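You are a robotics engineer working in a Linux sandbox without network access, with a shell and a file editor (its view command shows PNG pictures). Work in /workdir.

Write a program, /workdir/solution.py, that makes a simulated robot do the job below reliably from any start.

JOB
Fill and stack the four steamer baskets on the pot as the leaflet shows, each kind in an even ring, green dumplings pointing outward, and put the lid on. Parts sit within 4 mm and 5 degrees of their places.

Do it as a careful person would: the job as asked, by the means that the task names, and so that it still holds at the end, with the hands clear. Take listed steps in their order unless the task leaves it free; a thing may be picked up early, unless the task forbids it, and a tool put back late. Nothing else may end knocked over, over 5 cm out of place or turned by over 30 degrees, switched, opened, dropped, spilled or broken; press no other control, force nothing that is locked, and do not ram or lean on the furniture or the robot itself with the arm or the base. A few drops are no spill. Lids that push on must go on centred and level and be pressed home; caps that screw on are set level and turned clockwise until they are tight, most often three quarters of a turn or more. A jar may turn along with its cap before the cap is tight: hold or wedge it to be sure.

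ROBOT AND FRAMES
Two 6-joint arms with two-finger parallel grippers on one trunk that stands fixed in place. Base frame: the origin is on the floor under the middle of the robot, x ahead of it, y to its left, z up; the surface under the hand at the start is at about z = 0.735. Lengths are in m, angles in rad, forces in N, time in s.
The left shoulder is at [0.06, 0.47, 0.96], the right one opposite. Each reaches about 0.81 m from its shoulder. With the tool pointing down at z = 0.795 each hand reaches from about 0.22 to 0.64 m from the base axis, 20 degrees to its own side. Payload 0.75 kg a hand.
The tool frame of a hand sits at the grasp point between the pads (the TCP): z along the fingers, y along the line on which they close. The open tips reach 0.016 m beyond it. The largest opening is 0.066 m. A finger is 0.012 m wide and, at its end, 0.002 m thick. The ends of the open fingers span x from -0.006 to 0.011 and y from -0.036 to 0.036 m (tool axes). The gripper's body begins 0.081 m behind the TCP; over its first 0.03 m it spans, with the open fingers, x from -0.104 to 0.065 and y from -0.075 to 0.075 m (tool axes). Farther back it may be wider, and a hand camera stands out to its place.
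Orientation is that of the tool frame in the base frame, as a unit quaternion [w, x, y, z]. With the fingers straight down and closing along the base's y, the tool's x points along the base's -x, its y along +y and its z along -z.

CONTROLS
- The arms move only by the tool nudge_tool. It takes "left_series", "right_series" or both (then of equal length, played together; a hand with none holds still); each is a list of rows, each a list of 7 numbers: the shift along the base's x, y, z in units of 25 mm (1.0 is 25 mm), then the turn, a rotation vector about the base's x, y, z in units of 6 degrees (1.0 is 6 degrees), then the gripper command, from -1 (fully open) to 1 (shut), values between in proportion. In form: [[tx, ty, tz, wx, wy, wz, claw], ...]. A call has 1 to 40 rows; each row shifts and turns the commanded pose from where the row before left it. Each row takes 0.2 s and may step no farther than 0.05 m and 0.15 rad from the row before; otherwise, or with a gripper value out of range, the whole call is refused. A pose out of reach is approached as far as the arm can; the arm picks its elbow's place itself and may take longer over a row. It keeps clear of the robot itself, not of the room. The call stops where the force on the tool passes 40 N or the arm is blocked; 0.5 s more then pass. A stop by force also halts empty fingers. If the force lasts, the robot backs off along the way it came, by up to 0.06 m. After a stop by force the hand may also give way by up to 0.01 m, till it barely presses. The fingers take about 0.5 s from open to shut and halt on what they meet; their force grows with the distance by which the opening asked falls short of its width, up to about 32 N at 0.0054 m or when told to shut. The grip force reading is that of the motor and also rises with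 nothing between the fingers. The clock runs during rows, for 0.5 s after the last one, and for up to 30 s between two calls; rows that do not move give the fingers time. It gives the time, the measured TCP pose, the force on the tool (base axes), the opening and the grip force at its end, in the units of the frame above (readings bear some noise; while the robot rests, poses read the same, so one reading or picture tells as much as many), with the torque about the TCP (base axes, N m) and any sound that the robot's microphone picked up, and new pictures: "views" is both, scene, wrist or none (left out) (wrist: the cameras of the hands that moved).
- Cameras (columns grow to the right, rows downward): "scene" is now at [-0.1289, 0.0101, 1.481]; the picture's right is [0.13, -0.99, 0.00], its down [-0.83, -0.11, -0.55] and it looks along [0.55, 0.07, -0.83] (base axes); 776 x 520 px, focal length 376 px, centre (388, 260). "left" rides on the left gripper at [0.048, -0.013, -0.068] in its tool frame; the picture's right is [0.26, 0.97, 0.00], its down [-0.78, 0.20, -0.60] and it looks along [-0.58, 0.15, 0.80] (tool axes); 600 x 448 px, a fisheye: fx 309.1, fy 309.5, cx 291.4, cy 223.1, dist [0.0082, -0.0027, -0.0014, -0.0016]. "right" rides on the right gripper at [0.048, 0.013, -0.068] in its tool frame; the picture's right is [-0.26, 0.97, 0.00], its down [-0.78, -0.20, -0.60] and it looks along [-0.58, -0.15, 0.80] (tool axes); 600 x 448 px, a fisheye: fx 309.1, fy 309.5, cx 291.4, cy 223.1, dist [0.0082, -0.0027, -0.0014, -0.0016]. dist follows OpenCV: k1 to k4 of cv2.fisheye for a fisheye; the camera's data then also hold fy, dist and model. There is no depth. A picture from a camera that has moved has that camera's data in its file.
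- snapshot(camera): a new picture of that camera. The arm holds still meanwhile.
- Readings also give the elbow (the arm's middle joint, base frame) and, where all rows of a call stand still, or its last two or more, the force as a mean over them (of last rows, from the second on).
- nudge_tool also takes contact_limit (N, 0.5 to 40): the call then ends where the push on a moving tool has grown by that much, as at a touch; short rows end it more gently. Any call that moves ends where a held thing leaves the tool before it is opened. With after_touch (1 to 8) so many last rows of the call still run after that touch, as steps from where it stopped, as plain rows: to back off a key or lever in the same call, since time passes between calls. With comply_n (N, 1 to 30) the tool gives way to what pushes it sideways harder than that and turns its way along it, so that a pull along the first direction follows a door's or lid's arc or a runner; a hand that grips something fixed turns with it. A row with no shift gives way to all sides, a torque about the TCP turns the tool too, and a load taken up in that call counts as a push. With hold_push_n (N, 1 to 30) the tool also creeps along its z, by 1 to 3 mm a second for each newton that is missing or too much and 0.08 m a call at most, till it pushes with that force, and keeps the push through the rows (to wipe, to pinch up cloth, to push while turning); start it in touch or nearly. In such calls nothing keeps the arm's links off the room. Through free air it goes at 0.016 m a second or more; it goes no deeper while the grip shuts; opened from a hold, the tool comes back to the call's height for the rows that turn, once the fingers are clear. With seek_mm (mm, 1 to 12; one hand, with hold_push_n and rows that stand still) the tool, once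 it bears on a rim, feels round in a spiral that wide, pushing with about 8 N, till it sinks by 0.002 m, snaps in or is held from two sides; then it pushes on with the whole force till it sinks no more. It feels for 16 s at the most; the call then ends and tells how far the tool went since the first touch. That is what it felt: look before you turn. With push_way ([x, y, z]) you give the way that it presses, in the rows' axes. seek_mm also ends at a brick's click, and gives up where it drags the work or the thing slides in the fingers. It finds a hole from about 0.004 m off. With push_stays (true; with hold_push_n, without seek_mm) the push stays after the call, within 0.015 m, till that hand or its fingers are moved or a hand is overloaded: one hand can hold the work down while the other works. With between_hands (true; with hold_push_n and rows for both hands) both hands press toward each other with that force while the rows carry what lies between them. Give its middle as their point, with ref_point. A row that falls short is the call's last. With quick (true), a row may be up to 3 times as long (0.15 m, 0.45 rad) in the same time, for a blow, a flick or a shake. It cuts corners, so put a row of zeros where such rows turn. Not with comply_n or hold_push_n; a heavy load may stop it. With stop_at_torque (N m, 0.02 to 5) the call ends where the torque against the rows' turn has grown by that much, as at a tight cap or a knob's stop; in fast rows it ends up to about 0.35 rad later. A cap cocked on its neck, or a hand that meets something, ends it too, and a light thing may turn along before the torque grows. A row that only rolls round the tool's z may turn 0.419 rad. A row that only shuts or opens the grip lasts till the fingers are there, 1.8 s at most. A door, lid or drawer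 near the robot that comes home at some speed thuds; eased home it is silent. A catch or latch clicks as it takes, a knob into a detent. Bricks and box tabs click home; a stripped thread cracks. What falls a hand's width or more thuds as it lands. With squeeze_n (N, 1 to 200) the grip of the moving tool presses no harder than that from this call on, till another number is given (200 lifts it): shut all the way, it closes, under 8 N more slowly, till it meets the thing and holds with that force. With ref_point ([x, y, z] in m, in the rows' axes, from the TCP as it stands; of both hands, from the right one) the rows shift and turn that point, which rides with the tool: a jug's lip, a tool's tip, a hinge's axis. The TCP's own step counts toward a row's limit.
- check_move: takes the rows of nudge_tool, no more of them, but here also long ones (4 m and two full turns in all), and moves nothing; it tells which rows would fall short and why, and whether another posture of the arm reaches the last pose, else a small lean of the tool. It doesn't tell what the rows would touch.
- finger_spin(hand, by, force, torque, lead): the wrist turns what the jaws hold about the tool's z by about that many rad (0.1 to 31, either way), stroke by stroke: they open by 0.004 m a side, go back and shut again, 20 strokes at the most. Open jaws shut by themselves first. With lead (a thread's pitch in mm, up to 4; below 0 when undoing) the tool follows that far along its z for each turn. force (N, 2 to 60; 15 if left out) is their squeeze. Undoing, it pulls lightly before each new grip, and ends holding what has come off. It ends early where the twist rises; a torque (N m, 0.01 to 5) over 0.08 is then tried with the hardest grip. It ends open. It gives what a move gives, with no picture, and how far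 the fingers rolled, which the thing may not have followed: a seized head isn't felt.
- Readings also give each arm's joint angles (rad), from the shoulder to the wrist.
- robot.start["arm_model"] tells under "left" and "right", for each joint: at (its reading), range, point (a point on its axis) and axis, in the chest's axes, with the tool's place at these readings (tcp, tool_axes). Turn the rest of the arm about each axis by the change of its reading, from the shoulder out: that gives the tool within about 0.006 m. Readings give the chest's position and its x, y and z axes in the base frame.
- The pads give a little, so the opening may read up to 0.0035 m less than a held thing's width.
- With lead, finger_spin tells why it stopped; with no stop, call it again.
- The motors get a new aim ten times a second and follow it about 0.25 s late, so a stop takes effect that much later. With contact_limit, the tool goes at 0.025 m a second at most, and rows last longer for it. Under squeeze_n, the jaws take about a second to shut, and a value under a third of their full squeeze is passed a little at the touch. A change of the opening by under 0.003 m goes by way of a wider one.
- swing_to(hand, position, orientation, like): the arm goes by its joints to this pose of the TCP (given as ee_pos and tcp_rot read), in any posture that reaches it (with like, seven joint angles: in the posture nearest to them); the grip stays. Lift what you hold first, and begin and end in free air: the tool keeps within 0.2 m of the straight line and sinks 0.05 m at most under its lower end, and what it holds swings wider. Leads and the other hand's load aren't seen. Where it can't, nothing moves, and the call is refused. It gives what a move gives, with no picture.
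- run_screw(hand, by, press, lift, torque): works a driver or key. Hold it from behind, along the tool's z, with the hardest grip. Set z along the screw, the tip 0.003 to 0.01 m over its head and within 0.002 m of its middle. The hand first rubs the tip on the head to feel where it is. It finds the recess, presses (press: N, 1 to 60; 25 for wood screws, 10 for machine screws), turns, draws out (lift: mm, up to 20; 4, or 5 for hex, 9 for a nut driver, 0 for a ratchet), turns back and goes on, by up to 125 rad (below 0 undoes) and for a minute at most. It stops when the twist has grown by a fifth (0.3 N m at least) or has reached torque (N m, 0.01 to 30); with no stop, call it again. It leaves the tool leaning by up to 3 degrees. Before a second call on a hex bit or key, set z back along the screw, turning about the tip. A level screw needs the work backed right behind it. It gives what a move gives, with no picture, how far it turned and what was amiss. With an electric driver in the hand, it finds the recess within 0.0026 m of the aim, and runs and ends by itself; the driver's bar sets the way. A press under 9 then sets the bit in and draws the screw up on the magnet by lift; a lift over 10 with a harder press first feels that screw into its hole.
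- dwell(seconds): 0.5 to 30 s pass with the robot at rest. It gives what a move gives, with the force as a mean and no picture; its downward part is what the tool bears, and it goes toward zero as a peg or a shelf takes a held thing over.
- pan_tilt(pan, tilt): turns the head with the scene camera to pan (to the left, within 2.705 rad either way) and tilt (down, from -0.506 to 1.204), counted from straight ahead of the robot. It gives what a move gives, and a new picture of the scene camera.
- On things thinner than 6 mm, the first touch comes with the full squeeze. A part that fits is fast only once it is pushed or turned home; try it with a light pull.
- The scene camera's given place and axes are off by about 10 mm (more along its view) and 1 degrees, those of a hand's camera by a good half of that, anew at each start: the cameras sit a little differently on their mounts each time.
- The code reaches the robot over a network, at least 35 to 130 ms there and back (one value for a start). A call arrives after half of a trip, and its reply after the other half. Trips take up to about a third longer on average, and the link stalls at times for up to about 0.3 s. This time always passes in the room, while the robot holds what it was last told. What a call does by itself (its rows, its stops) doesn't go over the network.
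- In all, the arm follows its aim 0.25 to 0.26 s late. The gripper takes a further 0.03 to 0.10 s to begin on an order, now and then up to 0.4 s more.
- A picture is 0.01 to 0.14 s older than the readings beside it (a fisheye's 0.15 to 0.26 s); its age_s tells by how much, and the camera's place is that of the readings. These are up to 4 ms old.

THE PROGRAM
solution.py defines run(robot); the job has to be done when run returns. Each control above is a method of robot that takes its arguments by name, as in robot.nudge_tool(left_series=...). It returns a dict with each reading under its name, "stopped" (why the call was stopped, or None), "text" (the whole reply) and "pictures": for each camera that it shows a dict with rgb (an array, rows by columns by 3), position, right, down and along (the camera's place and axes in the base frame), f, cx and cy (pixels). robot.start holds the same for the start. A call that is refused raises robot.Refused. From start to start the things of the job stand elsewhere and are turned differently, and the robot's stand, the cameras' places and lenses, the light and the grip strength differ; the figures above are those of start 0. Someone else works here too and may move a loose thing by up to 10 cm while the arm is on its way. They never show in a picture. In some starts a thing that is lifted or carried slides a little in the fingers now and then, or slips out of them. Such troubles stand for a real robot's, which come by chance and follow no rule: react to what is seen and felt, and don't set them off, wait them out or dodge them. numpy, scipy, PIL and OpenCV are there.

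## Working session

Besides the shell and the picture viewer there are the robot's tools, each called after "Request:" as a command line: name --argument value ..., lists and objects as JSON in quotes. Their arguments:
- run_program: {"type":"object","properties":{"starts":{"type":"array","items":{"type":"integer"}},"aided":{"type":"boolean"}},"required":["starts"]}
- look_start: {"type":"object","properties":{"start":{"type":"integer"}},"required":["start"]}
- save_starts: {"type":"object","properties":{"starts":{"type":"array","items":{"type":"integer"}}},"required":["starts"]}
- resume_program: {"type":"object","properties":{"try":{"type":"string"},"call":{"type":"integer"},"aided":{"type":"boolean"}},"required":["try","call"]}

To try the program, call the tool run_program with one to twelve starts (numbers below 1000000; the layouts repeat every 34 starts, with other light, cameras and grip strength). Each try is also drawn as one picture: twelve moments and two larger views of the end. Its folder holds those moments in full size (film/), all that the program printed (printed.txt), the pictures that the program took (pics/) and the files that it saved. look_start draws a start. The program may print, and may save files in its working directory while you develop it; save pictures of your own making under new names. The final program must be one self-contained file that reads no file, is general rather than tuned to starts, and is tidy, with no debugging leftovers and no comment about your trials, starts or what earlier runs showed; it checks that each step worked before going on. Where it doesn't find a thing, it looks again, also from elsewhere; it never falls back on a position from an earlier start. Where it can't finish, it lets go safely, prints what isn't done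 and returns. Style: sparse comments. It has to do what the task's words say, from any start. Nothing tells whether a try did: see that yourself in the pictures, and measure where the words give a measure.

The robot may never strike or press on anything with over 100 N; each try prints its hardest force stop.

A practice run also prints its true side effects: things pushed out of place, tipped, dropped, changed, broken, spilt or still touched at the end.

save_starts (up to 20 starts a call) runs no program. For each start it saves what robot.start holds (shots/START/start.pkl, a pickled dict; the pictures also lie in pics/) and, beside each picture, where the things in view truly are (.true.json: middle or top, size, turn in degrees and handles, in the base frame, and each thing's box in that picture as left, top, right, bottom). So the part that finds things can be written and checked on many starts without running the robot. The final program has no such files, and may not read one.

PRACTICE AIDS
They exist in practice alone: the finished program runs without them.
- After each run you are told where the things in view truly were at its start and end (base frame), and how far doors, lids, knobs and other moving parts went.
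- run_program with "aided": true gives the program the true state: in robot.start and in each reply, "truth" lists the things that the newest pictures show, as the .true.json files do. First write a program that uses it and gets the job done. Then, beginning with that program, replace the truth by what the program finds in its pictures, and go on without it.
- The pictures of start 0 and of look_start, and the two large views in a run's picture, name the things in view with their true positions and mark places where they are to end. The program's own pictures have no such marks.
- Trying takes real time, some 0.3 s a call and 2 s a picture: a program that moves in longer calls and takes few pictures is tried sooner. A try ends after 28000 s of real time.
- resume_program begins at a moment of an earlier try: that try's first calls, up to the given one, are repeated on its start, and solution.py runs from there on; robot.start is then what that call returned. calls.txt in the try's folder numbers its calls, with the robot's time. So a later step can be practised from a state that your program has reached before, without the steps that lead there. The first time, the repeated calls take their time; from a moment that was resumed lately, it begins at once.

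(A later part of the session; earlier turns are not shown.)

```bash
cd /workdir; cat src/f_job.py
```

```text
# ---------------------------------------------------------------- the job

PARK = {"left": np.array([0.33, 0.56, 1.1]), "right": np.array([0.33, -0.48, 1.1])}
HEAD_POSES = [(0.12, 0.92), (0.3, 0.85), (-0.1, 0.98)]
GRIP = np.array([0.002, 0, 0.010])  # the point between the pads that holds, in the tool frame
WALL_OPENING = 0.028
SQUEEZE = 5  # N; the food is brittle
YAWS = np.arange(24) * np.pi / 12


def gripping(point, R):
    return point - R @ GRIP, R


def raised(pose, height):
    return pose[0] + height * UP, pose[1]


def level(yaw):
    return turn(yaw * UP)


def turn_by_slats(view, thing):
    if thing.kind == "basket":
        yaw, clearness = slat_angle(view, thing)
        if clearness > 0.7:
            thing.R = thing.R @ level(wrap(yaw - thing.yaw, np.pi))


def fills(piece, slot):
    askew = abs(wrap(piece.yaw - slot.yaw, np.pi)) * (piece.kind == "dumpling")
    return apart(piece.p, slot.p) < 0.0025 and askew < 0.055


class Job:
    def __init__(self, robot):
        self.robot = robot
        self.left, self.right, self.head = Arm(robot, "left"), Arm(robot, "right"), Head(robot)
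        self.room = Room()
        self.pot = self.lid = None
        self.baskets = []  # not yet on the pot
        self.stack = []  # the pot and what is on it
        self.filling = []  # the pieces in the top basket

    # ------------------------------------------------------------ moving

    def go(self, arm, p, R, **options):
        arm.move(*self.room.route(arm, p, R), **options)

    def park(self, arm):
        if np.linalg.norm(arm.p - PARK[arm.side]) > 0.02:
            self.go(arm, PARK[arm.side], facing(0))

    def descend(self, arm, above, pose):
        """Goes down from above to the pose, and makes sure that nothing held the hand up."""
        arm.move(*self.room.route(arm, *above), pose, pace=0.02, exact=True)
        if np.linalg.norm(arm.p - pose[0]) > 0.005:
            raise Mishap(f"something is in the {arm.side} hand's way")

    def take(self, arm, thing, narrowest, widest, squeeze):
        arm.set_fingers(0, squeeze_n=squeeze)
        if not narrowest < arm.width < widest:
            arm.set_fingers(min(arm.width + 0.01, OPEN) if arm.width > widest else widest)
            raise Mishap(f"the {arm.side} hand missed the {thing.kind}")
        arm.held = thing.seen_from(arm.p, arm.R)
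        arm.load, arm.grip = thing, arm.width
        self.room.things.remove(thing)

    def let_go(self, arm, opening):
        thing, placed = arm.load, arm.held.moved(arm.p, arm.R)
        thing.p, thing.R = placed.p, placed.R
        arm.held = None
        arm.set_fingers(min(opening, OPEN))
        self.room.things.append(thing)

    def recover(self):
        """Forgets what has left the fingers and draws the hands up."""
        for arm in (self.left, self.right):
            arm.play([np.zeros(6)])
            if arm.held and arm.width < 0.5 * arm.grip:
                arm.load.p = at_height(arm.held.moved(arm.p, arm.R).p, MAT + HEIGHT.get(arm.load.kind, 0))
                arm.load.R, arm.held = np.eye(3), None
                self.room.things.append(arm.load)
            if np.linalg.norm(arm.p - PARK[arm.side]) > 0.02:
                arm.move(arm.pulled_in(arm.p + 0.06 * UP, arm.R), pace=0.02)
        for arm in (self.right, self.left):
            if arm.held and arm.held.kind in FOOD:
                self.put_down(arm)
            self.park(arm)

    def persist(self, step, *arguments, tries=5):
        for attempt in range(tries):
            try:
                if attempt:
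                    self.recover()
                return step(*arguments)
            except (Mishap, self.robot.Refused) as mishap:
                print(f"{step.__name__}: {mishap}")
                last = mishap
        raise GiveUp(str(last))

    # ------------------------------------------------------------ looking

    def survey(self):
        """Finds the things and calibrates the arms and cameras on them."""
        for arm in (self.left, self.right):
            arm.move((PARK[arm.side], facing(0)))
        for pan, tilt in HEAD_POSES:
            self.robot.pan_tilt(pan=pan, tilt=tilt)
            overview = self.head.shoot()
            view = self.head.view(overview)
            pots = [pot for pot in find_vessels([view], "pot") if handle_angle(view, pot)[1] > 0.4]
            lids = find_vessels([view], "lid")
            if pots and lids and len(find_vessels([view], "basket")) >= 3:
                break
        else:
            raise Mishap("the pot, the lid and the baskets aren't all in sight")
        cells = find_field(view, lids[0], pots[0]).cells & (GRID[..., 1] < pots[0].p[1])

        def landmarks(view):
            return find_vessels([view], "basket")[:4] + find_vessels([view], "lid")[:1] + \
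                [piece for kind in ("cone", "dumpling", "purse") for piece in find_food(view, kind, cells)]

        marks, shots = landmarks(view), [overview]
        for arm, kinds, heights in ((self.left, ["basket"], (0.95, 1.04)), (self.right, FOOD, (0.89, 0.96))):
            middle = np.mean([mark.p for mark in marks if mark.kind in kinds], 0)
            heading = arm.heading(middle)
            middle = arm.shoulder + min(apart(middle, arm.shoulder), 0.43) * way(heading)
            poses = [(at_height(middle - 0.075 * way(heading + roll), heights[k % 2]), facing(heading + roll))
                     for k, roll in enumerate((2.3, 1.15, 0, -1.15, -2.3))]
            towards = arm.heading(lids[0].p)
            poses.append(arm.pulled_in(at_height(lids[0].p - 0.04 * way(towards), 0.9), facing(towards)))
            own = []
            for pose in poses:
                arm.move(pose)
                own.append(arm.shoot())
            arm.eye, arm.eye_axes, quality = locate_eye([shot.picture for shot in own], arm.eye, arm.eye_axes, arm.width)
            arm.move((PARK[arm.side], facing(0)))
            if quality < 0.6:
                raise Mishap(f"the {arm.side} camera doesn't show the fingers")
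            shots += own
        if min(calibrate(shots, marks, landmarks).values()) < 8:
            raise Mishap("the cameras don't agree")
        for arm in (self.left, self.right):
            arm.play([np.zeros(6)])
        view = self.head.view(overview)
        views = [view] + [self.left.view(shot) for shot in shots if shot.source is self.left]
        self.baskets = find_vessels(views, "basket")[:4]
        if len(self.baskets) < 4:
            raise Mishap("not all baskets are in sight")
        self.pot, self.lid = (refine([view], thing, resting(thing.kind)).thing for thing in
                              (min(find_vessels([view], old.kind) or [old], key=lambda new: apart(new.p, old.p))
                               for old in (pots[0], lids[0])))
        self.pot.R = level(handle_angle(view, self.pot)[0])
        for basket in self.baskets:
            fitted = refine(views, basket, resting("basket", 0.01, 0.1)).thing
            yaw = max((slat_angle(view, fitted) for view in views), key=lambda found: found[1])[0]
            yaw = max((yaw, yaw + np.pi), key=lambda yaw: lacing(views, fitted, yaw))
            basket.p, basket.R = fitted.p, fitted.R @ level(yaw - fitted.yaw)
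        self.stack = [self.pot]
        self.room.field = find_field(view, self.lid, self.pot)
        self.room.things = [self.pot, self.lid] + self.baskets
        self.note_food([view])

    def note_food(self, views):
        """Replaces what is known of the loose food by what the views show."""
        cells = self.room.field.cells
        vessels = self.room.of_kind(*CIRCLES)
        for vessel in vessels:
            cells = cells & ~cells_near(vessel.p, 0.085)
            for view in views:
                view.hide(vessel.body()[::3])
        found = []
        for view in views:
            ground = disc_colour(view, np.array([self.room.field.front + 0.15, self.room.field.right + 0.2, MAT]), 0, 0.13)
            found += [piece for kind in FOOD for piece in find_food(view, kind, cells, MAT, ground)
                      if all(apart(piece.p, other.p) > 0.03 for other in found)]
        for piece in found:
            piece.p = refine([views[0]], Thing(piece.kind, at_height(piece.p, MAT), piece.R), resting(piece.kind)).thing.p
        self.room.things = vessels + self.filling + found
        return found

    def loose_pieces(self, kind):
        self.park(self.right)
        pieces = [piece for piece in self.note_food([self.head.view()]) if piece.kind == kind]
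        field = self.room.field
        for arm, x, y in ((self.right, 0.1, field.right + 0.15), (self.right, 0.1, field.right + 0.35),
                          (self.left, 0.08, self.pot.p[1] - 0.15), (self.left, 0.08, self.pot.p[1] + 0.2)):
            if pieces:
                break
            self.go(arm, *arm.pulled_in(np.array([field.front + x, y, 0.97]), facing(0)))
            view = arm.view()
            self.park(arm)
            pieces = [piece for piece in self.note_food([view, self.head.view()]) if piece.kind == kind]
        if not pieces:
            raise Mishap(f"no {kind} is in sight")
        return pieces

    def spot(self, view, thing):
        """Corrects a thing's place by the view, even if it was moved; False if it doesn't show."""
        tight = resting(thing.kind, 0.0007) if thing.kind in FOOD else resting(thing.kind, 0.003, 0.03)
        fit = refine([view], thing, tight)
        if fit.quality < 0.8:
            fit = max(fit, search(view, thing, 0.025, tight), key=lambda fit: fit.quality * fit.good)
        if fit.quality < (0.8 if thing.kind in CIRCLES else 0.55):
            loose = refine([view], fit.thing, resting(thing.kind, 0.008, 0.12))
            fit = loose if loose.quality > fit.quality + 0.1 else fit
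        if not fit.good or (thing.kind in CIRCLES and not looks_right(view, fit.thing)):
            found = find_food(view, thing.kind, cells_near(thing.p, 0.14), thing.p[2]) if thing.kind in FOOD else \
                find_vessels([view], thing.kind, thing.p[2]) + find_vessels([view], thing.kind)
            others = [other for other in self.room.of_kind(thing.kind) if other is not thing]
            found = [new for new in found if all(np.linalg.norm(new.p - other.p) > 0.025 for other in others)]
            if not found:
                return False
            fit = refine([view], min(found, key=lambda new: apart(new.p, thing.p)), tight)
        keep = 0 if thing.kind == "dumpling" else thing.yaw - fit.thing.yaw
        thing.p, thing.R = fit.thing.p, fit.thing.R @ level(keep)
        return True

    def look_down_on(self, vessel, yaws=YAWS, shift=-0.02):
        """A view of the vessel from above by the left hand, by which its place is corrected."""
        arm = self.left
        for height in (0.09, 0.09, 0.16, 0.09):
            options = []
            for yaw in yaws:
                p = vessel.p + shift * way(yaw) + height * UP
                pose = arm.pulled_in(p, facing(yaw))
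                short = p - pose[0]
                options.append((30 * np.linalg.norm(short) - 25 * short @ way(yaw), [pose]))
            plan = self.room.choose(arm, options, hand_points(OPEN))
            if plan is None:
                continue
            arm.aim_fingers(OPEN)
            self.go(arm, *plan[1][0])
            view, before = arm.view(), vessel.p
            if not self.spot(view, vessel):
                self.park(arm)
                self.spot(self.head.view(), vessel)
            elif np.linalg.norm(vessel.p - before) < 0.025:
                if not self.filling:
                    turn_by_slats(view, vessel)
                return view
        raise Mishap(f"the {vessel.kind} isn't in sight")

    def check_hold(self, arm, view):
        """Corrects where the held thing sits in the fingers."""
        kind = arm.held.kind
        spread = (0.004, 0.001, 0.003, 0.02, 0.06, 0.1 * (kind == "dumpling")) if kind in FOOD else \
            (0.004, 0.004, 0.004, 0.06, 0.06, 0)
        freedom = np.kron(np.eye(2), arm.R) @ np.diag(spread)
        guess = arm.held.moved(arm.p, arm.R)
        fit = max((refine([view], guess, freedom * slack, reaches) for slack, reaches in
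                   ((1, (10, 6, 4, 2, 2)), (3, (30, 20, 12, 8, 4, 2, 2)))), key=lambda fit: round(fit.quality, 1))
        if fit.quality > 0.5:
            turn_by_slats(view, fit.thing)
            arm.held = fit.thing.seen_from(arm.p, arm.R)

    # ------------------------------------------------------------ food

    def grasp_plan(self, arm, piece):
        """How to take a piece: cost, poses above it and at it, and the opening."""
        inside = piece in self.filling
        leans = np.arange(0, 1, 0.05) if arm is self.right else [0]
        yaws = YAWS if piece.kind != "dumpling" else piece.yaw + (YAWS if arm is self.right else np.array([0, np.pi]))
        for margin in (0.008,) if inside else (0.02, 0.01):
            options = []
            for yaw in yaws:
                askew = abs(np.sin(yaw - piece.yaw)) * (piece.kind == "dumpling")
                for lean in leans:
                    if askew < 0.9 and (lean == 0 or np.cos(yaw - arm.heading(piece.p)) > 0.4):
                        pose = gripping(piece.p + (0.01 + 0.004 * np.sin(lean)) * UP, facing(yaw, lean))
                        above = pose[0] + 0.056 * UP - 0.02 * np.sin(lean) * way(yaw), pose[1]
                        options.append((3 * lean + 2 * askew, [above, pose]))
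            opening = min(FOOD[piece.kind].width + margin, OPEN)
            plan = self.room.choose(arm, options, hand_points(opening), [piece])
            if plan:
                askew = abs(plan[1][1][1][:, 1] @ piece.R[:, 0]) * (piece.kind == "dumpling")
                return plan[0], plan[1], opening + 0.015 * askew
        return None

    def pick(self, arm, piece):
        for _ in range(3):
            plan = self.grasp_plan(arm, piece)
            if plan is None:
                break
            arm.aim_fingers(plan[2])
            self.go(arm, *plan[1][0])
            before = piece.p
            if not self.spot(arm.view(), piece):
                raise Mishap(f"the {piece.kind} isn't where it was")
            plan = self.grasp_plan(arm, piece)
            if plan and np.linalg.norm(piece.p - before) < 0.015:
                above, pose = plan[1]
                self.descend(arm, above, pose)
                yaw = bearing(pose[1][:, 1]) - np.pi / 2
                piece.R = piece.R @ level(yaw - piece.yaw - wrap(yaw - piece.yaw, np.pi) * (piece.kind == "dumpling"))
                width = FOOD[piece.kind].width
                self.take(arm, piece, width - 0.009, 0.048 if piece.kind == "dumpling" else width + 0.004, SQUEEZE)
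                arm.held.p[1] = 0
                if piece in self.filling:
                    self.filling.remove(piece)
                return arm.move(above, pace=0.025)
        raise Mishap(f"the {arm.side} hand can't get at the {piece.kind}")
< truncated lines 304-345 >
    def slots(self, kind):
        """The places of the ring in the top basket; the first lies square to the pot's handles."""
        food = FOOD[kind]
        angles = self.pot.yaw + np.pi / 2 + np.arange(food.count) * 2 * np.pi / food.count
        return [Thing(kind, self.stack[-1].p - FLOOR * UP + food.ring * way(angle), level(angle)) for angle in angles]

    def empty_slots(self, kind):
        return [slot for slot in self.slots(kind) if not any(fills(piece, slot) for piece in self.filling)]

    def strays(self, kind):
        return [piece for piece in self.filling if not any(fills(piece, slot) for slot in self.slots(kind))]

    def inspect(self, kind):
        """Notes what is in the top basket; what seems amiss is looked at from a second side."""
        basket, expected, views = self.stack[-1], len(self.filling), []
        for _ in range(2):
            side = bearing(self.left.R[:, 1]) - np.pi / 2
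            yaws = [yaw for yaw in YAWS if not views or np.cos(yaw - side) < 0]
            views.append(self.look_down_on(basket, yaws))
            floor, tight, fits = basket.p[2] - FLOOR, resting(kind, 0.0007), []
            for view in views:
                ground = disc_colour(view, basket.p, 0.074, 0.078) - RIM_OVER_MAT
                for piece in find_food(view, kind, cells_near(basket.p, 0.07), floor, ground) + self.filling:
                    guess = Thing(kind, at_height(piece.p, floor), level(piece.yaw))
                    fits.append(refine(views, search(view, guess, 0.008, tight).thing, tight, (3, 2, 2)))
            found = distinct([fit for fit in fits if fit.good], 0.022)
            self.room.things = [thing for thing in self.room.things if thing not in self.filling] + found
            self.filling = found
            if len(found) == expected and not self.strays(kind):
                break

    def place(self, kind):
        arm, basket = self.left, self.stack[-1]

        def plan(slots):
            here = arm.held.moved(arm.p, arm.R).p
            turns = (0, np.pi) if kind == "dumpling" else np.r_[np.linspace(-0.45, 0.45, 7), np.pi]
            places = [(min(abs(off), 0.5) + 20 * apart(slot.p, here), slot.p, slot.yaw + np.pi + off)
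                      for slot in slots for off in turns]
            return self.release_plan(arm, places, FLOOR + 0.016)

        self.go(arm, *plan(self.empty_slots(kind))[0])
        view = arm.view()
        self.check_hold(arm, view)
        view.hide(arm.held.moved(arm.p, arm.R).body()[::5])
        fit = refine([view], basket, resting("basket", 0.002, 0.01))
        if fit.quality < 0.4 or apart(fit.thing.p, basket.p) > 0.006:
            raise Mishap("the basket isn't where it was")
        basket.p = (basket.p + fit.thing.p) / 2
        above, pose = plan(self.empty_slots(kind))
        self.descend(arm, above, pose)
        self.let_go(arm, arm.width + 0.009)
        self.filling.append(arm.load)
        arm.move(above, pace=0.02)

    def add_piece(self, kind):
        """Puts one more piece in its place; True if the ring is complete."""
        self.inspect(kind)
        if not self.empty_slots(kind):
            return True
        if self.strays(kind):
            self.pick(self.left, self.strays(kind)[0])
        else:
            self.fetch(kind)
        self.place(kind)
        return False

    def fill(self, kind):
        if not any(self.persist(self.add_piece, kind) for _ in range(FOOD[kind].count + 9)):
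            raise GiveUp(f"the {kind}s don't sit in their places")

    # ------------------------------------------------------------ vessels

    def seat(self, vessel, host):
        """Where a basket or the lid sits on the host, or on the mat if the host is a point."""
        if isinstance(host, Thing):
            return host.p + (HEIGHT[vessel.kind] - FOOT) * UP
        return at_height(host, MAT + HEIGHT[vessel.kind])

    def vessel_plan(self, vessel, seat, yaws):
        """A grasp that also allows putting the vessel on the seat: the poses above it and at it."""
        if vessel.kind == "lid":
            grasps = [gripping((KNOB_TOP - 0.009) * UP, facing(yaw)) for yaw in YAWS]
        else:
            grasps = [gripping(0.076 * way(angle) - 0.02 * UP, facing(angle + sense * np.pi / 2))
                      for angle in YAWS for sense in (-1, 1)]
        options = []
        for p, R in grasps:
            pose = vessel.p + vessel.R @ p, vessel.R @ R
            above = pose[0] + 0.05 * vessel.R[:, 2], pose[1]
            for yaw in yaws:
                end = seat + level(yaw) @ p, level(yaw) @ R
                reach = max(apart(each[0], self.left.shoulder) for each in (pose, end))
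                options.append((3 * reach, [above, pose, raised(end, 0.03), end]))
        opening = 0.046 if vessel.kind == "lid" else WALL_OPENING
        skip = [thing for thing in self.room.things if apart(thing.p, vessel.p) < 0.03]
        plan = self.room.choose(self.left, options, hand_points(opening), skip)
        return plan and (plan[1][0], plan[1][1], opening)

    def pick_vessel(self, vessel, seat, yaws):
        arm = self.left
        self.look_down_on(vessel)
        for _ in range(3):
            plan = self.vessel_plan(vessel, seat, yaws)
            if plan is None:
                break
            arm.aim_fingers(plan[2])
            self.go(arm, *plan[0])
            before = Thing(vessel.kind, vessel.p, vessel.R)
            fit = refine([arm.view()], vessel, resting(vessel.kind, 0.002, 0.01), (12, 8, 5, 3, 2))
            if fit.quality < 0.6 or apart(fit.thing.p, vessel.p) > 0.008:
                self.look_down_on(vessel)
                continue
            vessel.p = fit.thing.p
            above, pose = ((p + vessel.p - before.p, R) for p, R in plan[:2])
            self.descend(arm, above, pose)
            self.take(arm, vessel, *((0.018, 0.034) if vessel.kind == "lid" else (0.003, 0.012)), 200)
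            return arm.move(raised(pose, 0.03), pace=0.012)
        raise Mishap(f"the left hand can't get at the {vessel.kind}")

    def put_vessel(self, host, yaws):
        arm = self.left
        vessel = arm.load

        def plan():
            options = []
            for yaw in yaws:
                R = level(yaw) @ arm.held.R.T
                pose = self.seat(vessel, host) - R @ arm.held.p, R
                options.append((apart(pose[0], arm.shoulder), [raised(pose, 0.022), pose]))
            best = self.room.choose(arm, options, hand_points(arm.width + 0.016))
            if best is None:
                raise Mishap(f"there is no way to put the {vessel.kind} down")
            return best[1]

        self.go(arm, *plan()[0])
        self.check_hold(arm, arm.view())
        above, pose = plan()
        arm.move(*self.room.route(arm, *above), raised(pose, FOOT + 0.003), pace=0.015, exact=True)
        arm.move(raised(pose, -0.001), pace=0.004)
        if arm.p[2] > pose[0][2] + 0.004:
            raise Mishap(f"the {vessel.kind} doesn't go home")
        self.let_go(arm, arm.width + 0.016)
        arm.move(arm.pulled_in(pose[0] + 0.045 * UP, pose[1]), pace=0.02)

    def move_vessel(self, vessel, host, yaw=None):
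        """Puts a basket or the lid on the host, and makes sure that it sits level and centred."""
        yaws = YAWS[::3] if yaw is None else [yaw]
        if not self.left.held:
            if isinstance(host, Thing) and apart(vessel.p, host.p) > 0.1:
                self.look_down_on(host)
            self.pick_vessel(vessel, self.seat(vessel, host), yaws)
        elif isinstance(host, Thing):
            before = host.p
            if self.spot(self.head.view(), host) and apart(host.p, before) < 0.005:
                host.p = before
        self.put_vessel(host, yaws)
        self.look_down_on(vessel)
        miss = vessel.p - self.seat(vessel, host)
        if isinstance(host, Thing) and (np.hypot(*miss[:2]) > 0.003 or miss[2] > 0.002 or vessel.tilt > 0.025):
            raise Mishap(f"the {vessel.kind} doesn't sit in the {host.kind}")
        if yaw is not None and abs(wrap(vessel.yaw - yaw)) > 0.06:
            raise Mishap(f"the {vessel.kind} sits askew")

    def drag_pot(self, goal):
        """Draws the pot, which is too heavy to lift, over the mat to where the left arm can work above it."""
        arm, pot = self.left, self.pot
        if not arm.held:
            self.look_down_on(pot)
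            if apart(pot.p, goal) < 0.012:
                return True
            options = []
            for angle in YAWS:
                for sense in (-1, 1):
                    for lean in (0, 0.06, 0.12, 0.18):
                        R = turn(lean * way(angle + np.pi / 2)) @ facing(angle + sense * np.pi / 2)
                        pose = gripping(pot.p + 0.076 * way(angle) - 0.014 * UP, R)
                        if abs(np.sin(angle - pot.yaw)) > 0.55:
                            cost = 5 * lean - way(angle) @ unit(goal - pot.p)
                            options.append((cost, [(pose[0] - 0.04 * R[:, 2], R), pose, (pose[0] + goal - pot.p, R)]))
            plan = self.room.choose(arm, options, hand_points(WALL_OPENING), [pot])
            if plan is None:
                raise Mishap("the left hand can't get at the pot")
            arm.aim_fingers(WALL_OPENING)
            self.go(arm, *plan[1][0])
            self.descend(arm, *plan[1][:2])
            self.take(arm, pot, 0.001, 0.014, 200)
        start = arm.held.moved(arm.p, arm.R)
        outline = np.vstack([0.076 * compass(24) - 0.06 * UP, 0.082 * compass(24) - 0.012 * UP] +
                            [np.array([(0.098, 0.022, -0.022), (0.098, -0.022, -0.022)]) * [end, 1, 1] for end in (-1, 1)])
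        outline = outline @ start.R.T

        def cost(via):
            path = np.vstack([np.linspace(start.p, via, 12)[2:], np.linspace(via, goal, 12)])
            gaps = self.room.distances((path[:, None] + outline).reshape(-1, 3)).reshape(len(path), -1).min(1)
            return apart(start.p, via) + apart(via, goal) + 20 * np.maximum(0.015 - gaps, 0).mean()

        ticks = np.linspace(-0.5, 0.5, 11) * apart(start.p, goal)
        via = min(((start.p + goal) / 2 + (x, y, 0) for x in ticks for y in ticks), key=cost)
        p, R = arm.p, arm.R
        arm.move(*((at_height(p + point - start.p, p[2]), R) for point in (via, goal)), pace=0.012)
        self.let_go(arm, WALL_OPENING)
        pot.p, pot.R = at_height(pot.p, MAT + HEIGHT["pot"]), level(pot.yaw)
        arm.move((arm.p - 0.05 * R[:, 2], R), pace=0.02)
        return False

    def make_room(self):
        """Clears a spot near the left arm and the mat between the arms, and brings the pot to that spot."""
        first = min(self.baskets, key=lambda basket: apart(basket.p, self.lid.p))
        spot = at_height(first.p, self.pot.p[2])
        hosts = [basket for basket in self.baskets if basket is not first and basket.tilt < 0.04]
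        for vessel, order in ((first, self.pot.p), (self.lid, self.left.shoulder)):
            hosts.sort(key=lambda host: apart(host.p, order))
            host = next((host for host in hosts if self.vessel_plan(vessel, self.seat(vessel, host), YAWS[::3])), None)
            if host is None:
                raise GiveUp(f"there is no place to set the {vessel.kind} aside")
            self.persist(self.move_vessel, vessel, host)
            hosts.remove(host)

        def cost(p):
            ends = [p + end * 0.02 * self.pot.R[:, 0] for end in (-1, 1)]
            gap = min(apart(end, basket.p) for end in ends for basket in self.baskets) - 0.162
            return apart(p, spot) + 5 * max(0.022 - gap, 0) + 5 * max(apart(p, self.left.shoulder) - 0.435, 0)

        ticks = np.arange(-0.06, 0.061, 0.005)
        goal = min((spot + (x, y, 0) for x in ticks for y in ticks), key=cost)
        for _ in range(4):
            if self.persist(self.drag_pot, goal):
                break
        if apart(self.pot.p, self.left.shoulder) > 0.46:
            raise GiveUp("the pot doesn't come within reach")
        self.persist(self.find_handles)

    def find_handles(self):
        """The baskets and the rings are set square to the pot's handles."""
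        yaws = self.pot.yaw + np.r_[-0.3, 0, 0.3, np.pi - 0.3, np.pi, np.pi + 0.3]
        yaw, clearness = handle_angle(self.look_down_on(self.pot, yaws, 0.07), self.pot)
        if clearness < 0.35:
            self.park(self.left)
            yaw, clearness = handle_angle(self.head.view(), self.pot)
        if clearness > 0.35:
            self.pot.R = level(yaw)
        self.pot.R = level(wrap(self.pot.yaw + np.pi / 2, np.pi) - np.pi / 2)

    def add_basket(self):
        def covered(basket):
            return any(apart(other.p, basket.p) < 0.1 and other.p[2] > basket.p[2] + 0.008
                       for other in self.baskets + [self.lid])

        if all(covered(basket) for basket in self.baskets):
            ticks = np.arange(-0.1, 0.26, 0.01)
            spots = [self.pot.p + (x, y + 0.1, 0) for x in ticks for y in ticks]

            def cost(p):
                gap = min(apart(p, thing.p) - 0.16 - 0.03 * (thing is self.pot) for thing in self.baskets + [self.pot])
                behind = 0.45 - abs(self.left.heading(p) - self.left.heading(self.pot.p))
                return apart(p, self.left.shoulder) + 20 * max(0.02 - gap, 0) + 2 * max(behind, 0) + \
                    20 * max(self.room.field.front + 0.09 - p[0], 0) + 20 * max(p[1] - self.pot.p[1] - 0.17, 0)

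            self.persist(self.move_vessel, self.lid, min(spots, key=cost))
        basket = min((basket for basket in self.baskets if not covered(basket)),
                     key=lambda basket: self.left.heading(basket.p))
        self.persist(self.move_vessel, basket, self.stack[-1], self.pot.yaw)
        self.baskets.remove(basket)
        self.cover(basket)

    def cover(self, vessel):
        self.room.things = [thing for thing in self.room.things if thing not in self.filling]
        self.filling = []
        self.stack.append(vessel)

    def put_lid_on(self):
        self.persist(self.move_vessel, self.lid, self.stack[-1])
        self.cover(self.lid)

    def steps(self):
        yield "finding the things", lambda: self.persist(self.survey, tries=3)
        yield "bringing the pot within reach", self.make_room
        for kind in FOOD:
            yield f"the basket for the {kind}s", self.add_basket
            yield f"the {kind}s", lambda kind=kind: self.fill(kind)
        yield "the lid", self.put_lid_on

    def finish(self):
        for arm in (self.right, self.left):
            self.park(arm)


def run(robot):
    job = Job(robot)
    steps = list(job.steps())
    for done, (_, step) in enumerate(steps):
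        try:
            step()
        except (GiveUp, Mishap, robot.Refused) as reason:
            print(f"Stopped ({reason}). Not done: " + ", ".join(name for name, _ in steps[done:]))
            break
    else:
        print("All four baskets are filled and stacked, and the lid is on.")
    job.finish()
```

```bash
cd /workdir; sed -n 240,290p src/f_job.py; cat src/a_geom.py src/e_room.py src/t_debug.py; cat tmp/exp_cone.py
```

```text
                if not self.filling:
                    turn_by_slats(view, vessel)
                return view
        raise Mishap(f"the {vessel.kind} isn't in sight")

    def check_hold(self, arm, view):
        """Corrects where the held thing sits in the fingers."""
        kind = arm.held.kind
        spread = (0.004, 0.001, 0.003, 0.02, 0.06, 0.1 * (kind == "dumpling")) if kind in FOOD else \
            (0.004, 0.004, 0.004, 0.06, 0.06, 0)
        freedom = np.kron(np.eye(2), arm.R) @ np.diag(spread)
        guess = arm.held.moved(arm.p, arm.R)
        fit = max((refine([view], guess, freedom * slack, reaches) for slack, reaches in
                   ((1, (10, 6, 4, 2, 2)), (3, (30, 20, 12, 8, 4, 2, 2)))), key=lambda fit: round(fit.quality, 1))
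        if fit.quality > 0.5:
            turn_by_slats(view, fit.thing)
            arm.held = fit.thing.seen_from(arm.p, arm.R)

    # ------------------------------------------------------------ food

    def grasp_plan(self, arm, piece):
        """How to take a piece: cost, poses above it and at it, and the opening."""
        inside = piece in self.filling
        leans = np.arange(0, 1, 0.05) if arm is self.right else [0]
        yaws = YAWS if piece.kind != "dumpling" else piece.yaw + (YAWS if arm is self.right else np.array([0, np.pi]))
        for margin in (0.008,) if inside else (0.02, 0.01):
            options = []
            for yaw in yaws:
                askew = abs(np.sin(yaw - piece.yaw)) * (piece.kind == "dumpling")
                for lean in leans:
                    if askew < 0.9 and (lean == 0 or np.cos(yaw - arm.heading(piece.p)) > 0.4):
                        pose = gripping(piece.p + (0.01 + 0.004 * np.sin(lean)) * UP, facing(yaw, lean))
                        above = pose[0] + 0.056 * UP - 0.02 * np.sin(lean) * way(yaw), pose[1]
                        options.append((3 * lean + 2 * askew, [above, pose]))
            opening = min(FOOD[piece.kind].width + margin, OPEN)
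            plan = self.room.choose(arm, options, hand_points(opening), [piece])
            if plan:
                askew = abs(plan[1][1][1][:, 1] @ piece.R[:, 0]) * (piece.kind == "dumpling")
                return plan[0], plan[1], opening + 0.015 * askew
        return None

    def pick(self, arm, piece):
        for _ in range(3):
            plan = self.grasp_plan(arm, piece)
            if plan is None:
                break
            arm.aim_fingers(plan[2])
            self.go(arm, *plan[1][0])
            before = piece.p
            if not self.spot(arm.view(), piece):
                raise Mishap(f"the {piece.kind} isn't where it was")
"""Fills and stacks four steamer baskets on their pot and puts the lid on."""
from dataclasses import dataclass, field

import cv2
import numpy as np
from scipy.optimize import least_squares
from scipy.spatial.transform import Rotation

UP = np.array([0.0, 0.0, 1.0])
MAT = 0.747
OPEN = 0.066


class Mishap(Exception):
    """A step didn't work and may be tried again."""


class GiveUp(Exception):
    pass


# ---------------------------------------------------------------- geometry

def turn(vector):
    return cv2.Rodrigues(np.array(vector, float))[0]


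def rotvec(matrix):
    return Rotation.from_matrix(matrix).as_rotvec()


def wrap(angle, period=2 * np.pi):
    return (angle + period / 2) % period - period / 2


def unit(v):
    return v / (np.linalg.norm(v, axis=-1, keepdims=True) + 1e-12)


def way(angle):
    return np.stack([np.cos(angle), np.sin(angle), np.zeros_like(angle)], -1)


def bearing(v):
    return np.arctan2(v[1], v[0])


def apart(a, b):
    return np.hypot(a[0] - b[0], a[1] - b[1])


def at_height(p, z):
    return np.array([p[0], p[1], z])


def compass(count):
    return way(np.arange(count) * 2 * np.pi / count)


def facing(yaw, lean=0.0):
    """Fingers down and the camera looking along yaw; lean swings the tips that way."""
    return turn(yaw * UP) @ turn([0, -lean, 0]) @ np.diag([-1.0, 1.0, -1.0])


# ---------------------------------------------------------------- keeping clear

def block(xs, ys, zs):
    return np.array([(x, y, z) for x in xs for y in ys for z in zs]) / 1000


HAND_BODY = np.vstack([block((-28, 0, 28), range(-78, 79, 26), (-78, -110, -140)),
                       block((-107, -80, -54), (-30, 0, 30), (-78, -110, -140)),
                       block((45, 68), (-33, -11, 11, 33), (-58, -81, -110, -140))])
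LEAFLET_LEAN, LEAFLET_TOP, BOX_TOP = 0.5, 1.02, 0.81


def hand_points(width):
    depth = np.linspace(0, 0.09, 10)
    return np.vstack([HAND_BODY] + [
        np.c_[x, side * (width / 2 + y), 0.016 - depth] for side in (-1, 1)
        for x in (-0.0023 - 0.34 * np.minimum(depth, 0.072), 0.0075 + 0.21 * depth)
        for y in (0.09 * depth, 0.0011 + 0.42 * np.minimum(depth, 0.058))])


def tubes(thing):
    """Upright tubes round a thing, as x, y, inner radius, outer radius and top."""
    along = thing.R[:, 0]
    parts = {
        "basket": [(0, 0.072, 0.08, 0.08 * np.sin(thing.tilt))],
        "pot": [(0, 0.072, 0.082, 0), (0.076, -1, 0.027, -0.012), (-0.076, -1, 0.027, -0.012)],
        "lid": [(0, -1, 0.08, 0.006), (0, -1, 0.05, 0.014), (0, -1, 0.015, KNOB_TOP)],
        "bun": [(0, -1, 0.023, 0.022), (0, -1, 0.017, 0.033)],
        "cone": [(0, -1, 0.0195, 0.018), (0, -1, 0.015, 0.034)],
        "dumpling": [(shift, -1, 0.0135, 0.027) for shift in (-0.012, 0, 0.012)],
        "purse": [(0, -1, 0.0175, 0.031)],
    }[thing.kind]
    return [(*(thing.p + shift * along)[:2], inner, outer, thing.p[2] + top) for shift, inner, outer, top in parts]


def outside(*gaps):
    """Signed distance from a body that is bounded by surfaces at these signed distances."""
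    return np.linalg.norm(np.maximum(gaps, 0), axis=0) + np.minimum(np.max(gaps, 0), 0)


class Room:
    """What stands on the table, and the ways round it."""

    def __init__(self):
        self.things = []
        self.field = None

    def of_kind(self, *kinds):
        return [thing for thing in self.things if thing.kind in kinds]

    def distances(self, points, skip=()):
        x, y, z = points.T
        gaps = [z - MAT + 0.008]
        if self.field:
            leaflet = (self.field.back - x) * np.cos(LEAFLET_LEAN) + (z - MAT) * np.sin(LEAFLET_LEAN)
            gaps += [outside(leaflet, y - self.field.left, z - LEAFLET_TOP),
                     outside(y - self.field.right + 0.008, z - BOX_TOP)]
        shapes = [tube for thing in self.things if thing not in skip for tube in tubes(thing)]
        if shapes:
            cx, cy, inner, outer, top = np.array(shapes).T[:, :, None]
            radius = np.hypot(x - cx, y - cy)
            gaps += list(outside(np.maximum(radius - outer, inner - radius), z - top))
        return np.min(gaps, 0)

    def gap(self, arm, q, points, skip, p=None):
        """How far the points of the tool and the forearm stay from everything."""
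        here, R, _, pivots = arm.hand(q)
        shift = 0 if p is None else p - here
        links = np.vstack([np.linspace(pivots[2], pivots[4], 8), np.linspace(pivots[4], here - 0.14 * R[:, 2], 3)])
        gaps = self.distances(np.vstack([links, here + points @ R.T]) + shift, skip)
        return min(gaps[:len(links)].min() - 0.04, gaps[len(links):].min())

    def choose(self, arm, options, points, skip=()):
        """Of options (cost, poses, ...), the cheapest one whose poses are in reach and clear, or None."""
        best, least = None, np.inf
        for option in sorted(options, key=lambda option: option[0]):
            if option[0] >= least:
                break
            aims = [arm.joints(*pose) for pose in option[1]]
            if any(q is None for q in aims):
                continue
            gap = min(self.gap(arm, q, points, skip) for q in aims)
            cost = option[0] + 150 * max(0.01 - gap, 0) + 0.04 * abs(aims[0][5] - arm.q[5]) + \
                2 * max(abs(aims[-1][5]) - 2.8, 0) + 3 * max(0.35 - aims[-1][4], 0)
            if gap > 0.0005 and cost < least:
                best, least = option, cost
        return best

    def route(self, arm, p, R):
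        """Poses that lead to this one, straight or over what is in the way."""
        points = hand_points(max(arm.width, arm.opening))
        if arm.held:
            points = np.vstack([points, arm.held.body()[::3]])
        goal = arm.joints(p, R)
        if goal is None:
            raise Mishap(f"a place is out of the {arm.side} arm's reach")
        wanted = min(0.018, self.gap(arm, arm.q, points, ()), self.gap(arm, goal, points, ())) - 0.002
        routes = [[(p, R)]] + [[arm.pulled_in(at_height(arm.p, z), arm.R), arm.pulled_in(at_height(p, z), R), (p, R)]
                               for z in np.arange(max(arm.p[2], p[2]), 1.2, 0.02)]
        best, widest = None, min(0.003, wanted)
        for poses in routes:
            stations = [(arm.p, arm.q)] + [(pose[0], arm.joints(*pose)) for pose in poses]
            if any(q is None for _, q in stations):
                continue
            gap = min(self.gap(arm, qa + (qb - qa) * share, points, (), a + (b - a) * share)
                      for (a, qa), (b, qb) in zip(stations, stations[1:])
                      for share in np.linspace(0, 1, int(np.linalg.norm(b - a) / 0.015 + np.abs(qb - qa).max() / 0.2) + 2))
            if gap >= wanted:
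                return poses
            if gap > widest:
                best, widest = poses, gap
        if best is None:
            raise Mishap(f"the {arm.side} arm has no clear way")
        return best




# ======== debugging tail
import os, pickle, time, traceback, functools
_LOG = []; _T = dict(t=0, calls=0, pics=0, depth=0, truth=None)
def _say(s): open('trace.txt', 'a').write('%6.0f c%d %s%s\n' % (_T['t'], _T['calls'], '  ' * _T['depth'], s))
def _f(x): return ' '.join('%.1f' % v for v in np.ravel(x))
def _d(a):
    if isinstance(a, Thing): return '%s(%s y%.1f t%.1f)' % (a.kind, _f(a.p * 1000), np.degrees(a.yaw), np.degrees(a.tilt))
    if isinstance(a, Arm): return a.side[0]
    if isinstance(a, View): return 'v%s' % getattr(a, 'no', '?')
    if isinstance(a, (list, tuple)) and len(a) < 6: return '[' + ','.join(map(_d, a)) + ']'
    if isinstance(a, np.ndarray): return _f(a * 1000) if a.size == 3 else '..'
    if isinstance(a, float): return '%.3f' % a
    return str(a)[:30] if not isinstance(a, (list, tuple)) else '[%d]' % len(a)
class _Robot:
    def __init__(s, r): s.r = r; s.start = r.start; s.Refused = r.Refused
    def __getattr__(s, n):
        if n.startswith('__') or n == 'r': raise AttributeError(n)
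        def call(**k):
            o = getattr(s.r, n)(**k); _T['calls'] += 1; _T['t'] = o.get('t', _T['t']); _T['reply'] = o
            if o.get('truth'): _T['truth'] = o['truth']; pickle.dump((_T['calls'], o['truth']), open('truth.pkl', 'ab'))
            if o.get('stopped') or 'sound' in str(o.get('text', '')).lower() or o.get('sound'): _say('!! %s | %s' % (o.get('stopped'), o.get('sound') or ''))
            for p in (o.get('pictures') or {}).values(): p['no'] = _T['calls']
            return o
        return call
    def __getstate__(s): return {'x': 1}
_vi = View.__init__
def _view_init(s, picture, pose=None): _vi(s, picture, pose); s.no = picture.get('no'); s.picture = picture
View.__init__ = _view_init
def _keep(v, things, tag):
    os.makedirs('dbg', exist_ok=True)
    pickle.dump(dict(pic=dict(v.picture, rgb=cv2.imencode('.png', v.rgb)[1]), pose=(v.eye, v.axes), hidden=cv2.imencode('.png', v.hidden.astype(np.uint8))[1], things=[(t.kind, t.p, t.R) for t in things]), open('dbg/%04d_%s.pkl' % (v.no, tag), 'wb'))
_refine = refine
def refine(views, guess, *a, **k):
    f = _refine(views, guess, *a, **k); _T['fit'] = f; _T['view'] = views[0]
    import sys
    who = sys._getframe(1).f_code.co_name
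    if who in ('spot', 'pick_vessel', 'place', '<genexpr>') and len(views) == 1:
        _say('fit v%s %s q%.2f s%.2f d[%s] t%.1f' % (views[0].no, guess.kind, f.quality, f.seen, _f((f.thing.p - guess.p) * 1000), np.degrees(f.thing.tilt))); _keep(views[0], [guess, f.thing], who.strip('<>'))
    return f
def _wrap(cls, name):
    fn = getattr(cls, name)
    @functools.wraps(fn)
    def w(self, *a, **k):
        _say('%s %s' % (name, ' '.join(_d(x) for x in a))); _T['depth'] += 1
        try: r = fn(self, *a, **k)
        except Exception as e: _say('EXC %r' % e); raise
        finally: _T['depth'] -= 1
        if name == 'look_down_on': _say('  -> ' + _d(a[0])); _T['last'] = r
        if name == 'check_hold': h = a[0].held; _say('  -> %s rot[%s]' % (_f(h.p * 1000), _f(np.degrees(rotvec(h.R @ _T['held'].R.T)))) + ' was ' + _f(_T['held'].p * 1000))
        if name == 'find_handles': _say('  -> ' + _d(self.pot) + ' %.2f' % handle_angle(_T['last'], self.pot)[1])
        if name == 'take': _T['held'] = a[0].held; _say('  -> width %.1f force %.1f' % (a[0].width * 1000, _T['reply'][a[0].side + '_grip_force']))
        if name == 'inspect':
            sl = self.slots(a[0]); _keep(_T['last'], self.filling + [self.stack[-1]], 'inspect')
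            _say('  -> ' + ' | '.join('%s %.1f' % (_f((p.p - s.p) * 1000), np.degrees(wrap(p.yaw - s.yaw, np.pi))) for p in self.filling for s in [min(sl, key=lambda s: apart(s.p, p.p))]))
        if name == 'note_food': _keep(a[0][0], r, 'food'); _say('  -> ' + ' '.join('%s%d' % (k, sum(p.kind == k for p in r)) for k in FOOD))
        return r
    setattr(cls, name, w)
for _n in 'survey note_food look_down_on check_hold take let_go pick put_down inspect place pick_vessel put_vessel move_vessel drag_pot recover find_handles'.split():
    if hasattr(Job, _n): _wrap(Job, _n)
_move = Arm.move
def _mv(self, *poses, **k):
    c = _T['calls']
    try: return _move(self, *poses, **k)
    finally: _say('mv %s n%d to %s err[%s] rot%.1f F[%s] w%.1f q4,5,6[%s] calls%d' % (self.side[0], len(poses), _f(poses[-1][0] * 1000), _f((self.p - poses[-1][0]) * 1000), np.degrees(np.linalg.norm(rotvec(self.R @ poses[-1][1].T))), ' '.join('%.0f' % x for x in self.force), self.width * 1000, _f(self.q[3:]), _T['calls'] - c))
Arm.move = _mv
def _state(job):
    import io
    class P(pickle.Pickler):
        def persistent_id(s, o): return o.__name__ if isinstance(o, type) and o.__name__ in ('Job', 'Arm', 'Head', 'Room', 'Thing', 'Field', '_Robot') else 'view' if isinstance(o, View) else None
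    b = io.BytesIO(); P(b).dump(job); return b.getvalue()
def run(robot):
    robot = _Robot(robot); cfg = CONFIG; first = 0
    if cfg.get('resume'):
        class U(pickle.Unpickler):
            def persistent_load(s, n): return None if n == 'view' else globals()[n]
        import io
        first, _T['calls'], blob = cfg['resume']; job = U(io.BytesIO(blob)).load()
        job.robot = job.left.robot = job.right.robot = job.head.robot = robot
    else: job = Job(robot)
    steps = list(job.steps())
    if cfg.get('exp'): return experiment(job)
    try:
        for done, (name, step) in enumerate(steps):
            if done < first: continue
            if done >= cfg.get('until', 99): break
            _say('==== %d %s' % (done, name)); pickle.dump((done, _T['calls'], _state(job)), open('state%d.pkl' % done, 'wb'))
            step()
        else: print('DONE', round(_T['t']))
        pickle.dump((done, _T['calls'], _state(job)), open('state%d.pkl' % done, 'wb')) if done == cfg.get('until') else job.finish()
    except Exception as e:
        _say(traceback.format_exc()); print('FAILED at', name, repr(e))
class Done(Exception): pass
def experiment(job):
    arm=job.right; N=[0]
    if not job.pot: job.survey()
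    def gone():
        arm.shoot(); n=sum((t.get('centre') or [0,0,0])[2]<-1 for t in _T['truth']); b=n>N[0]; N[0]=max(n,N[0]); return b
    def W(w,sq):
        t=_T['t']; arm.set_fingers(w/1000,squeeze_n=sq); return '%.1f/%.1f'%(arm.width*1000,_T['reply']['right_grip_force']),_T['t']-t
    for piece,plan in zip(sorted(job.room.of_kind('cone'),key=lambda t:-t.p[1]),PLANS):
        def take(*a):
            out=[]; p,R=arm.p,arm.R
            for k in range(REPEAT):
                r=[W(*x) for x in plan]; out.append('>'.join(x[0] for x in r))
                if k==1: out.append('(%s s)'%' '.join('%.1f'%x[1] for x in r))
                if gone(): out.append('BROKE'); break
                W(45,plan[-1][1]); arm.move((p+R[:,1]*0.001*(-1)**k,level(0.06*(k+1))@R))
            print(plan,' '.join(out)); arm.set_fingers(0.055); raise Done
        job.take=take
        try: job.pick(arm,piece)
        except Done: arm.move((arm.p+0.06*UP,arm.R))
```

```bash
cd /workdir; sed -n 1,140p src/b_vision.py; ls runs | tail -30
```

```text
# ---------------------------------------------------------------- shapes

def lathe(profile):
    """Points on a round body, from (radius, height) pairs in mm."""
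    return np.vstack([r * compass(36) + z * UP for r, z in profile]) / 1000


def dumpling_points():
    layers = [(13, 7, 0), (23.8, 12.8, 3), (25.3, 13.6, 7), (23.5, 12.8, 11), (21.7, 10.8, 15), (18.2, 8.5, 19)]
    body = [compass(36) * [length, width, 0] + z * UP for length, width, z in layers]
    crest = [(x * end, y, z) for x, z in ((8, 27.5), (15, 24.6), (20.6, 19.9)) for y in (-1.5, 1.5) for end in (-1, 1)]
    return np.vstack(body + crest) / 1000


@dataclass
class Food:
    count: int
    ring: float  # radius of the ring in the leaflet
    width: float
    points: np.ndarray
    colours: list  # weights on log RGB that are high on this kind and low around it
    signs: list  # weights on lightness, redness, yellowness and 1 that are all positive on this kind


FOOD = {
    "bun": Food(3, 0.0390, 0.045,
                lathe([(16, 0), (21.3, 3), (22.6, 8), (22.6, 13), (21.6, 19), (18.2, 25), (11.6, 30), (4, 33)]),
                [(0.8, 0.4, -0.2), (-1, 0, 1.2)], [(1, 0, 0, -0.05), (0, 0, -2, 0.75), (0, -2, 0, 0.6)]),
    "cone": Food(4, 0.0418, 0.0385,
                 lathe([(16.8, 0), (18.7, 2), (19.2, 6), (18.6, 12), (16.4, 19), (13, 26), (9.2, 31), (2, 34)]),
                 [(-0.8, 1.2, -0.4)], [(0, 0, 1, -0.6), (0, 3, 0, 0)]),
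    "dumpling": Food(4, 0.0397, 0.027, dumpling_points(), [(-1, 1.25, -0.25)], [(0, -2, 0, 0), (0, 0, 1, -0.15)]),
    "purse": Food(4, 0.0418, 0.034,
                  lathe([(12, 0), (16.1, 3), (17.1, 8), (16.5, 14), (15.5, 22), (17.1, 29.3), (8, 31)]),
                  [(0.8, -1.4, 0.6)], [(0, 1, -0.8, 0)]),
}
LIGHT = [(1 / 3, 1 / 3, 1 / 3)]
BAMBOO = [(1.0, 0.35, -0.35)]
STEEL = LIGHT + [(-0.25, -0.25, -0.25)]
# circles as (radius, height over the top edge, +1 if the lighter side is within)
CIRCLES = {
    "basket": [(0.0800, 0.0005, 1), (0.0720, -0.0005, -1)],
    "pot": [(0.0818, 0, 1), (0.0726, 0, -1)],
    "lid": [(0.0801, 0, 1)],
}
HEIGHT = {"basket": 0.055, "pot": 0.075, "lid": 0.022}
KNOB_TOP = 0.031
FLOOR = 0.043  # below a basket's rim
FOOT = 0.007  # how far a basket sinks into the one below

# corners of a finger in the tool frame, y counted outward from half the opening
FINGER_TIP = np.array([(7.5, -.4, 16), (7.5, 1.1, 16), (-2.3, -.5, 16), (18.7, 23.8, -38.5), (-27.2, 6.2, -56)]) / 1000
FINGER_PARTS = [
    np.vstack([FINGER_TIP, np.array([(17, 5, -38), (-15, 22, -40)]) / 1000]),
    np.array([(x, y, z) for x, z in ((18, -38), (25, -44), (28, -52), (24, -64), (24, -75), (-21, -75), (-20, -56))
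              for y in (4.5, 26.5)]) / 1000,
]


@dataclass(eq=False)
class Thing:
    """p is the middle of the foot for food and of the top edge for a vessel."""
    kind: str
    p: np.ndarray
    R: np.ndarray = field(default_factory=lambda: np.eye(3))

    @property
    def yaw(self):
        return bearing(self.R[:, 0])

    @property
    def tilt(self):
        return np.arccos(np.clip(self.R[2, 2], -1, 1))

    @property
    def colours(self):
        return FOOD[self.kind].colours if self.kind in FOOD else STEEL if self.kind == "pot" else BAMBOO

    def moved(self, p, R):
        return Thing(self.kind, p + R @ self.p, R @ self.R)

    def seen_from(self, p, R):
        return Thing(self.kind, R.T @ (self.p - p), R.T @ self.R)

    def body(self):
        """Points on its surface."""
        if self.kind in FOOD:
            return FOOD[self.kind].points @ self.R.T + self.p
        return lathe([(80, 0), (80, -1000 * HEIGHT[self.kind]), (40, -1000 * HEIGHT[self.kind])]) @ self.R.T + self.p

    def outline(self, eye):
        """Points, tangents and outward directions of the edges seen from eye."""
        if self.kind in CIRCLES:
            out = compass(90) @ self.R.T
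            rings = [(self.p + r * out + z * self.R[:, 2], np.cross(self.R[:, 2], out), sign * out)
                     for r, z, sign in CIRCLES[self.kind]]
            return [np.vstack(part) for part in zip(*rings)]
        points = self.body()
        middle = points.mean(0)
        ray = unit(middle - eye)
        across = unit(np.cross(ray, [0.3, 0.5, 0.8]))
        flat = (points - eye) @ np.array([across, np.cross(ray, across), ray]).T
        flat = 1000 * flat[:, :2] / flat[:, 2:]
        hull = cv2.convexHull(flat.astype(np.float32), returnPoints=False)[:, 0]
        hull = np.r_[hull, hull[0]]
        length = np.r_[0, np.cumsum(np.linalg.norm(np.diff(flat[hull], axis=0), axis=1))]
        stations = np.arange(64) * length[-1] / 64
        edge = np.stack([np.interp(stations, length, axis) for axis in points[hull].T], 1)
        return edge, unit(np.roll(edge, 1, 0) - np.roll(edge, -1, 0)), unit(edge - middle)


# ---------------------------------------------------------------- pictures

def camera_axes(picture):
    return Rotation.from_matrix(np.array([picture["right"], picture["down"], picture["along"]]).T).as_matrix()


def sample(image, uv):
    flat = uv.reshape(-1, uv.shape[-2], 2).astype(np.float32)
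    values = cv2.remap(image, flat, None, cv2.INTER_LINEAR, borderMode=cv2.BORDER_REPLICATE)
    return values.reshape(uv.shape[:-1] + image.shape[2:])


class View:
    def __init__(self, picture, pose=None):
        self.rgb = picture["rgb"]
        self.eye, self.axes = pose or (np.array(picture["position"]), camera_axes(picture))
        self.focal = np.array([picture["f"], picture.get("fy", picture["f"])])
        self.centre = np.array([picture["cx"], picture["cy"]])
        self.fisheye = picture.get("dist")
        self.smooth = cv2.GaussianBlur(self.rgb.astype(np.float32), (0, 0), 0.8) + 10
        self.log = np.log(self.smooth)
        self.hidden = np.ones(self.rgb.shape[:2], np.float32)
        self.hidden[3:-3, 3:-3] = 0
        if self.fisheye is not None:
            v, u = np.indices(self.hidden.shape)
            self.hidden[np.hypot(u - self.centre[0], v - self.centre[1]) > 1.05 * self.focal[0]] = 1

    def project(self, points):
        q = (points - self.eye) @ self.axes
009_start24
009_start27
009_start3
009_start33
009_start4
009_start9
010_start0
010_start16
010_start20
010_start24
010_start27
010_start4
010_start9
011_start0
012_start0
012_start4
013_start4
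014_start4
015_start0
015_start20
015_start4
016_start0
017_start0
018_start0
019_start0
019_start9
020_start0
021_start0
022_start0
023_start0
```

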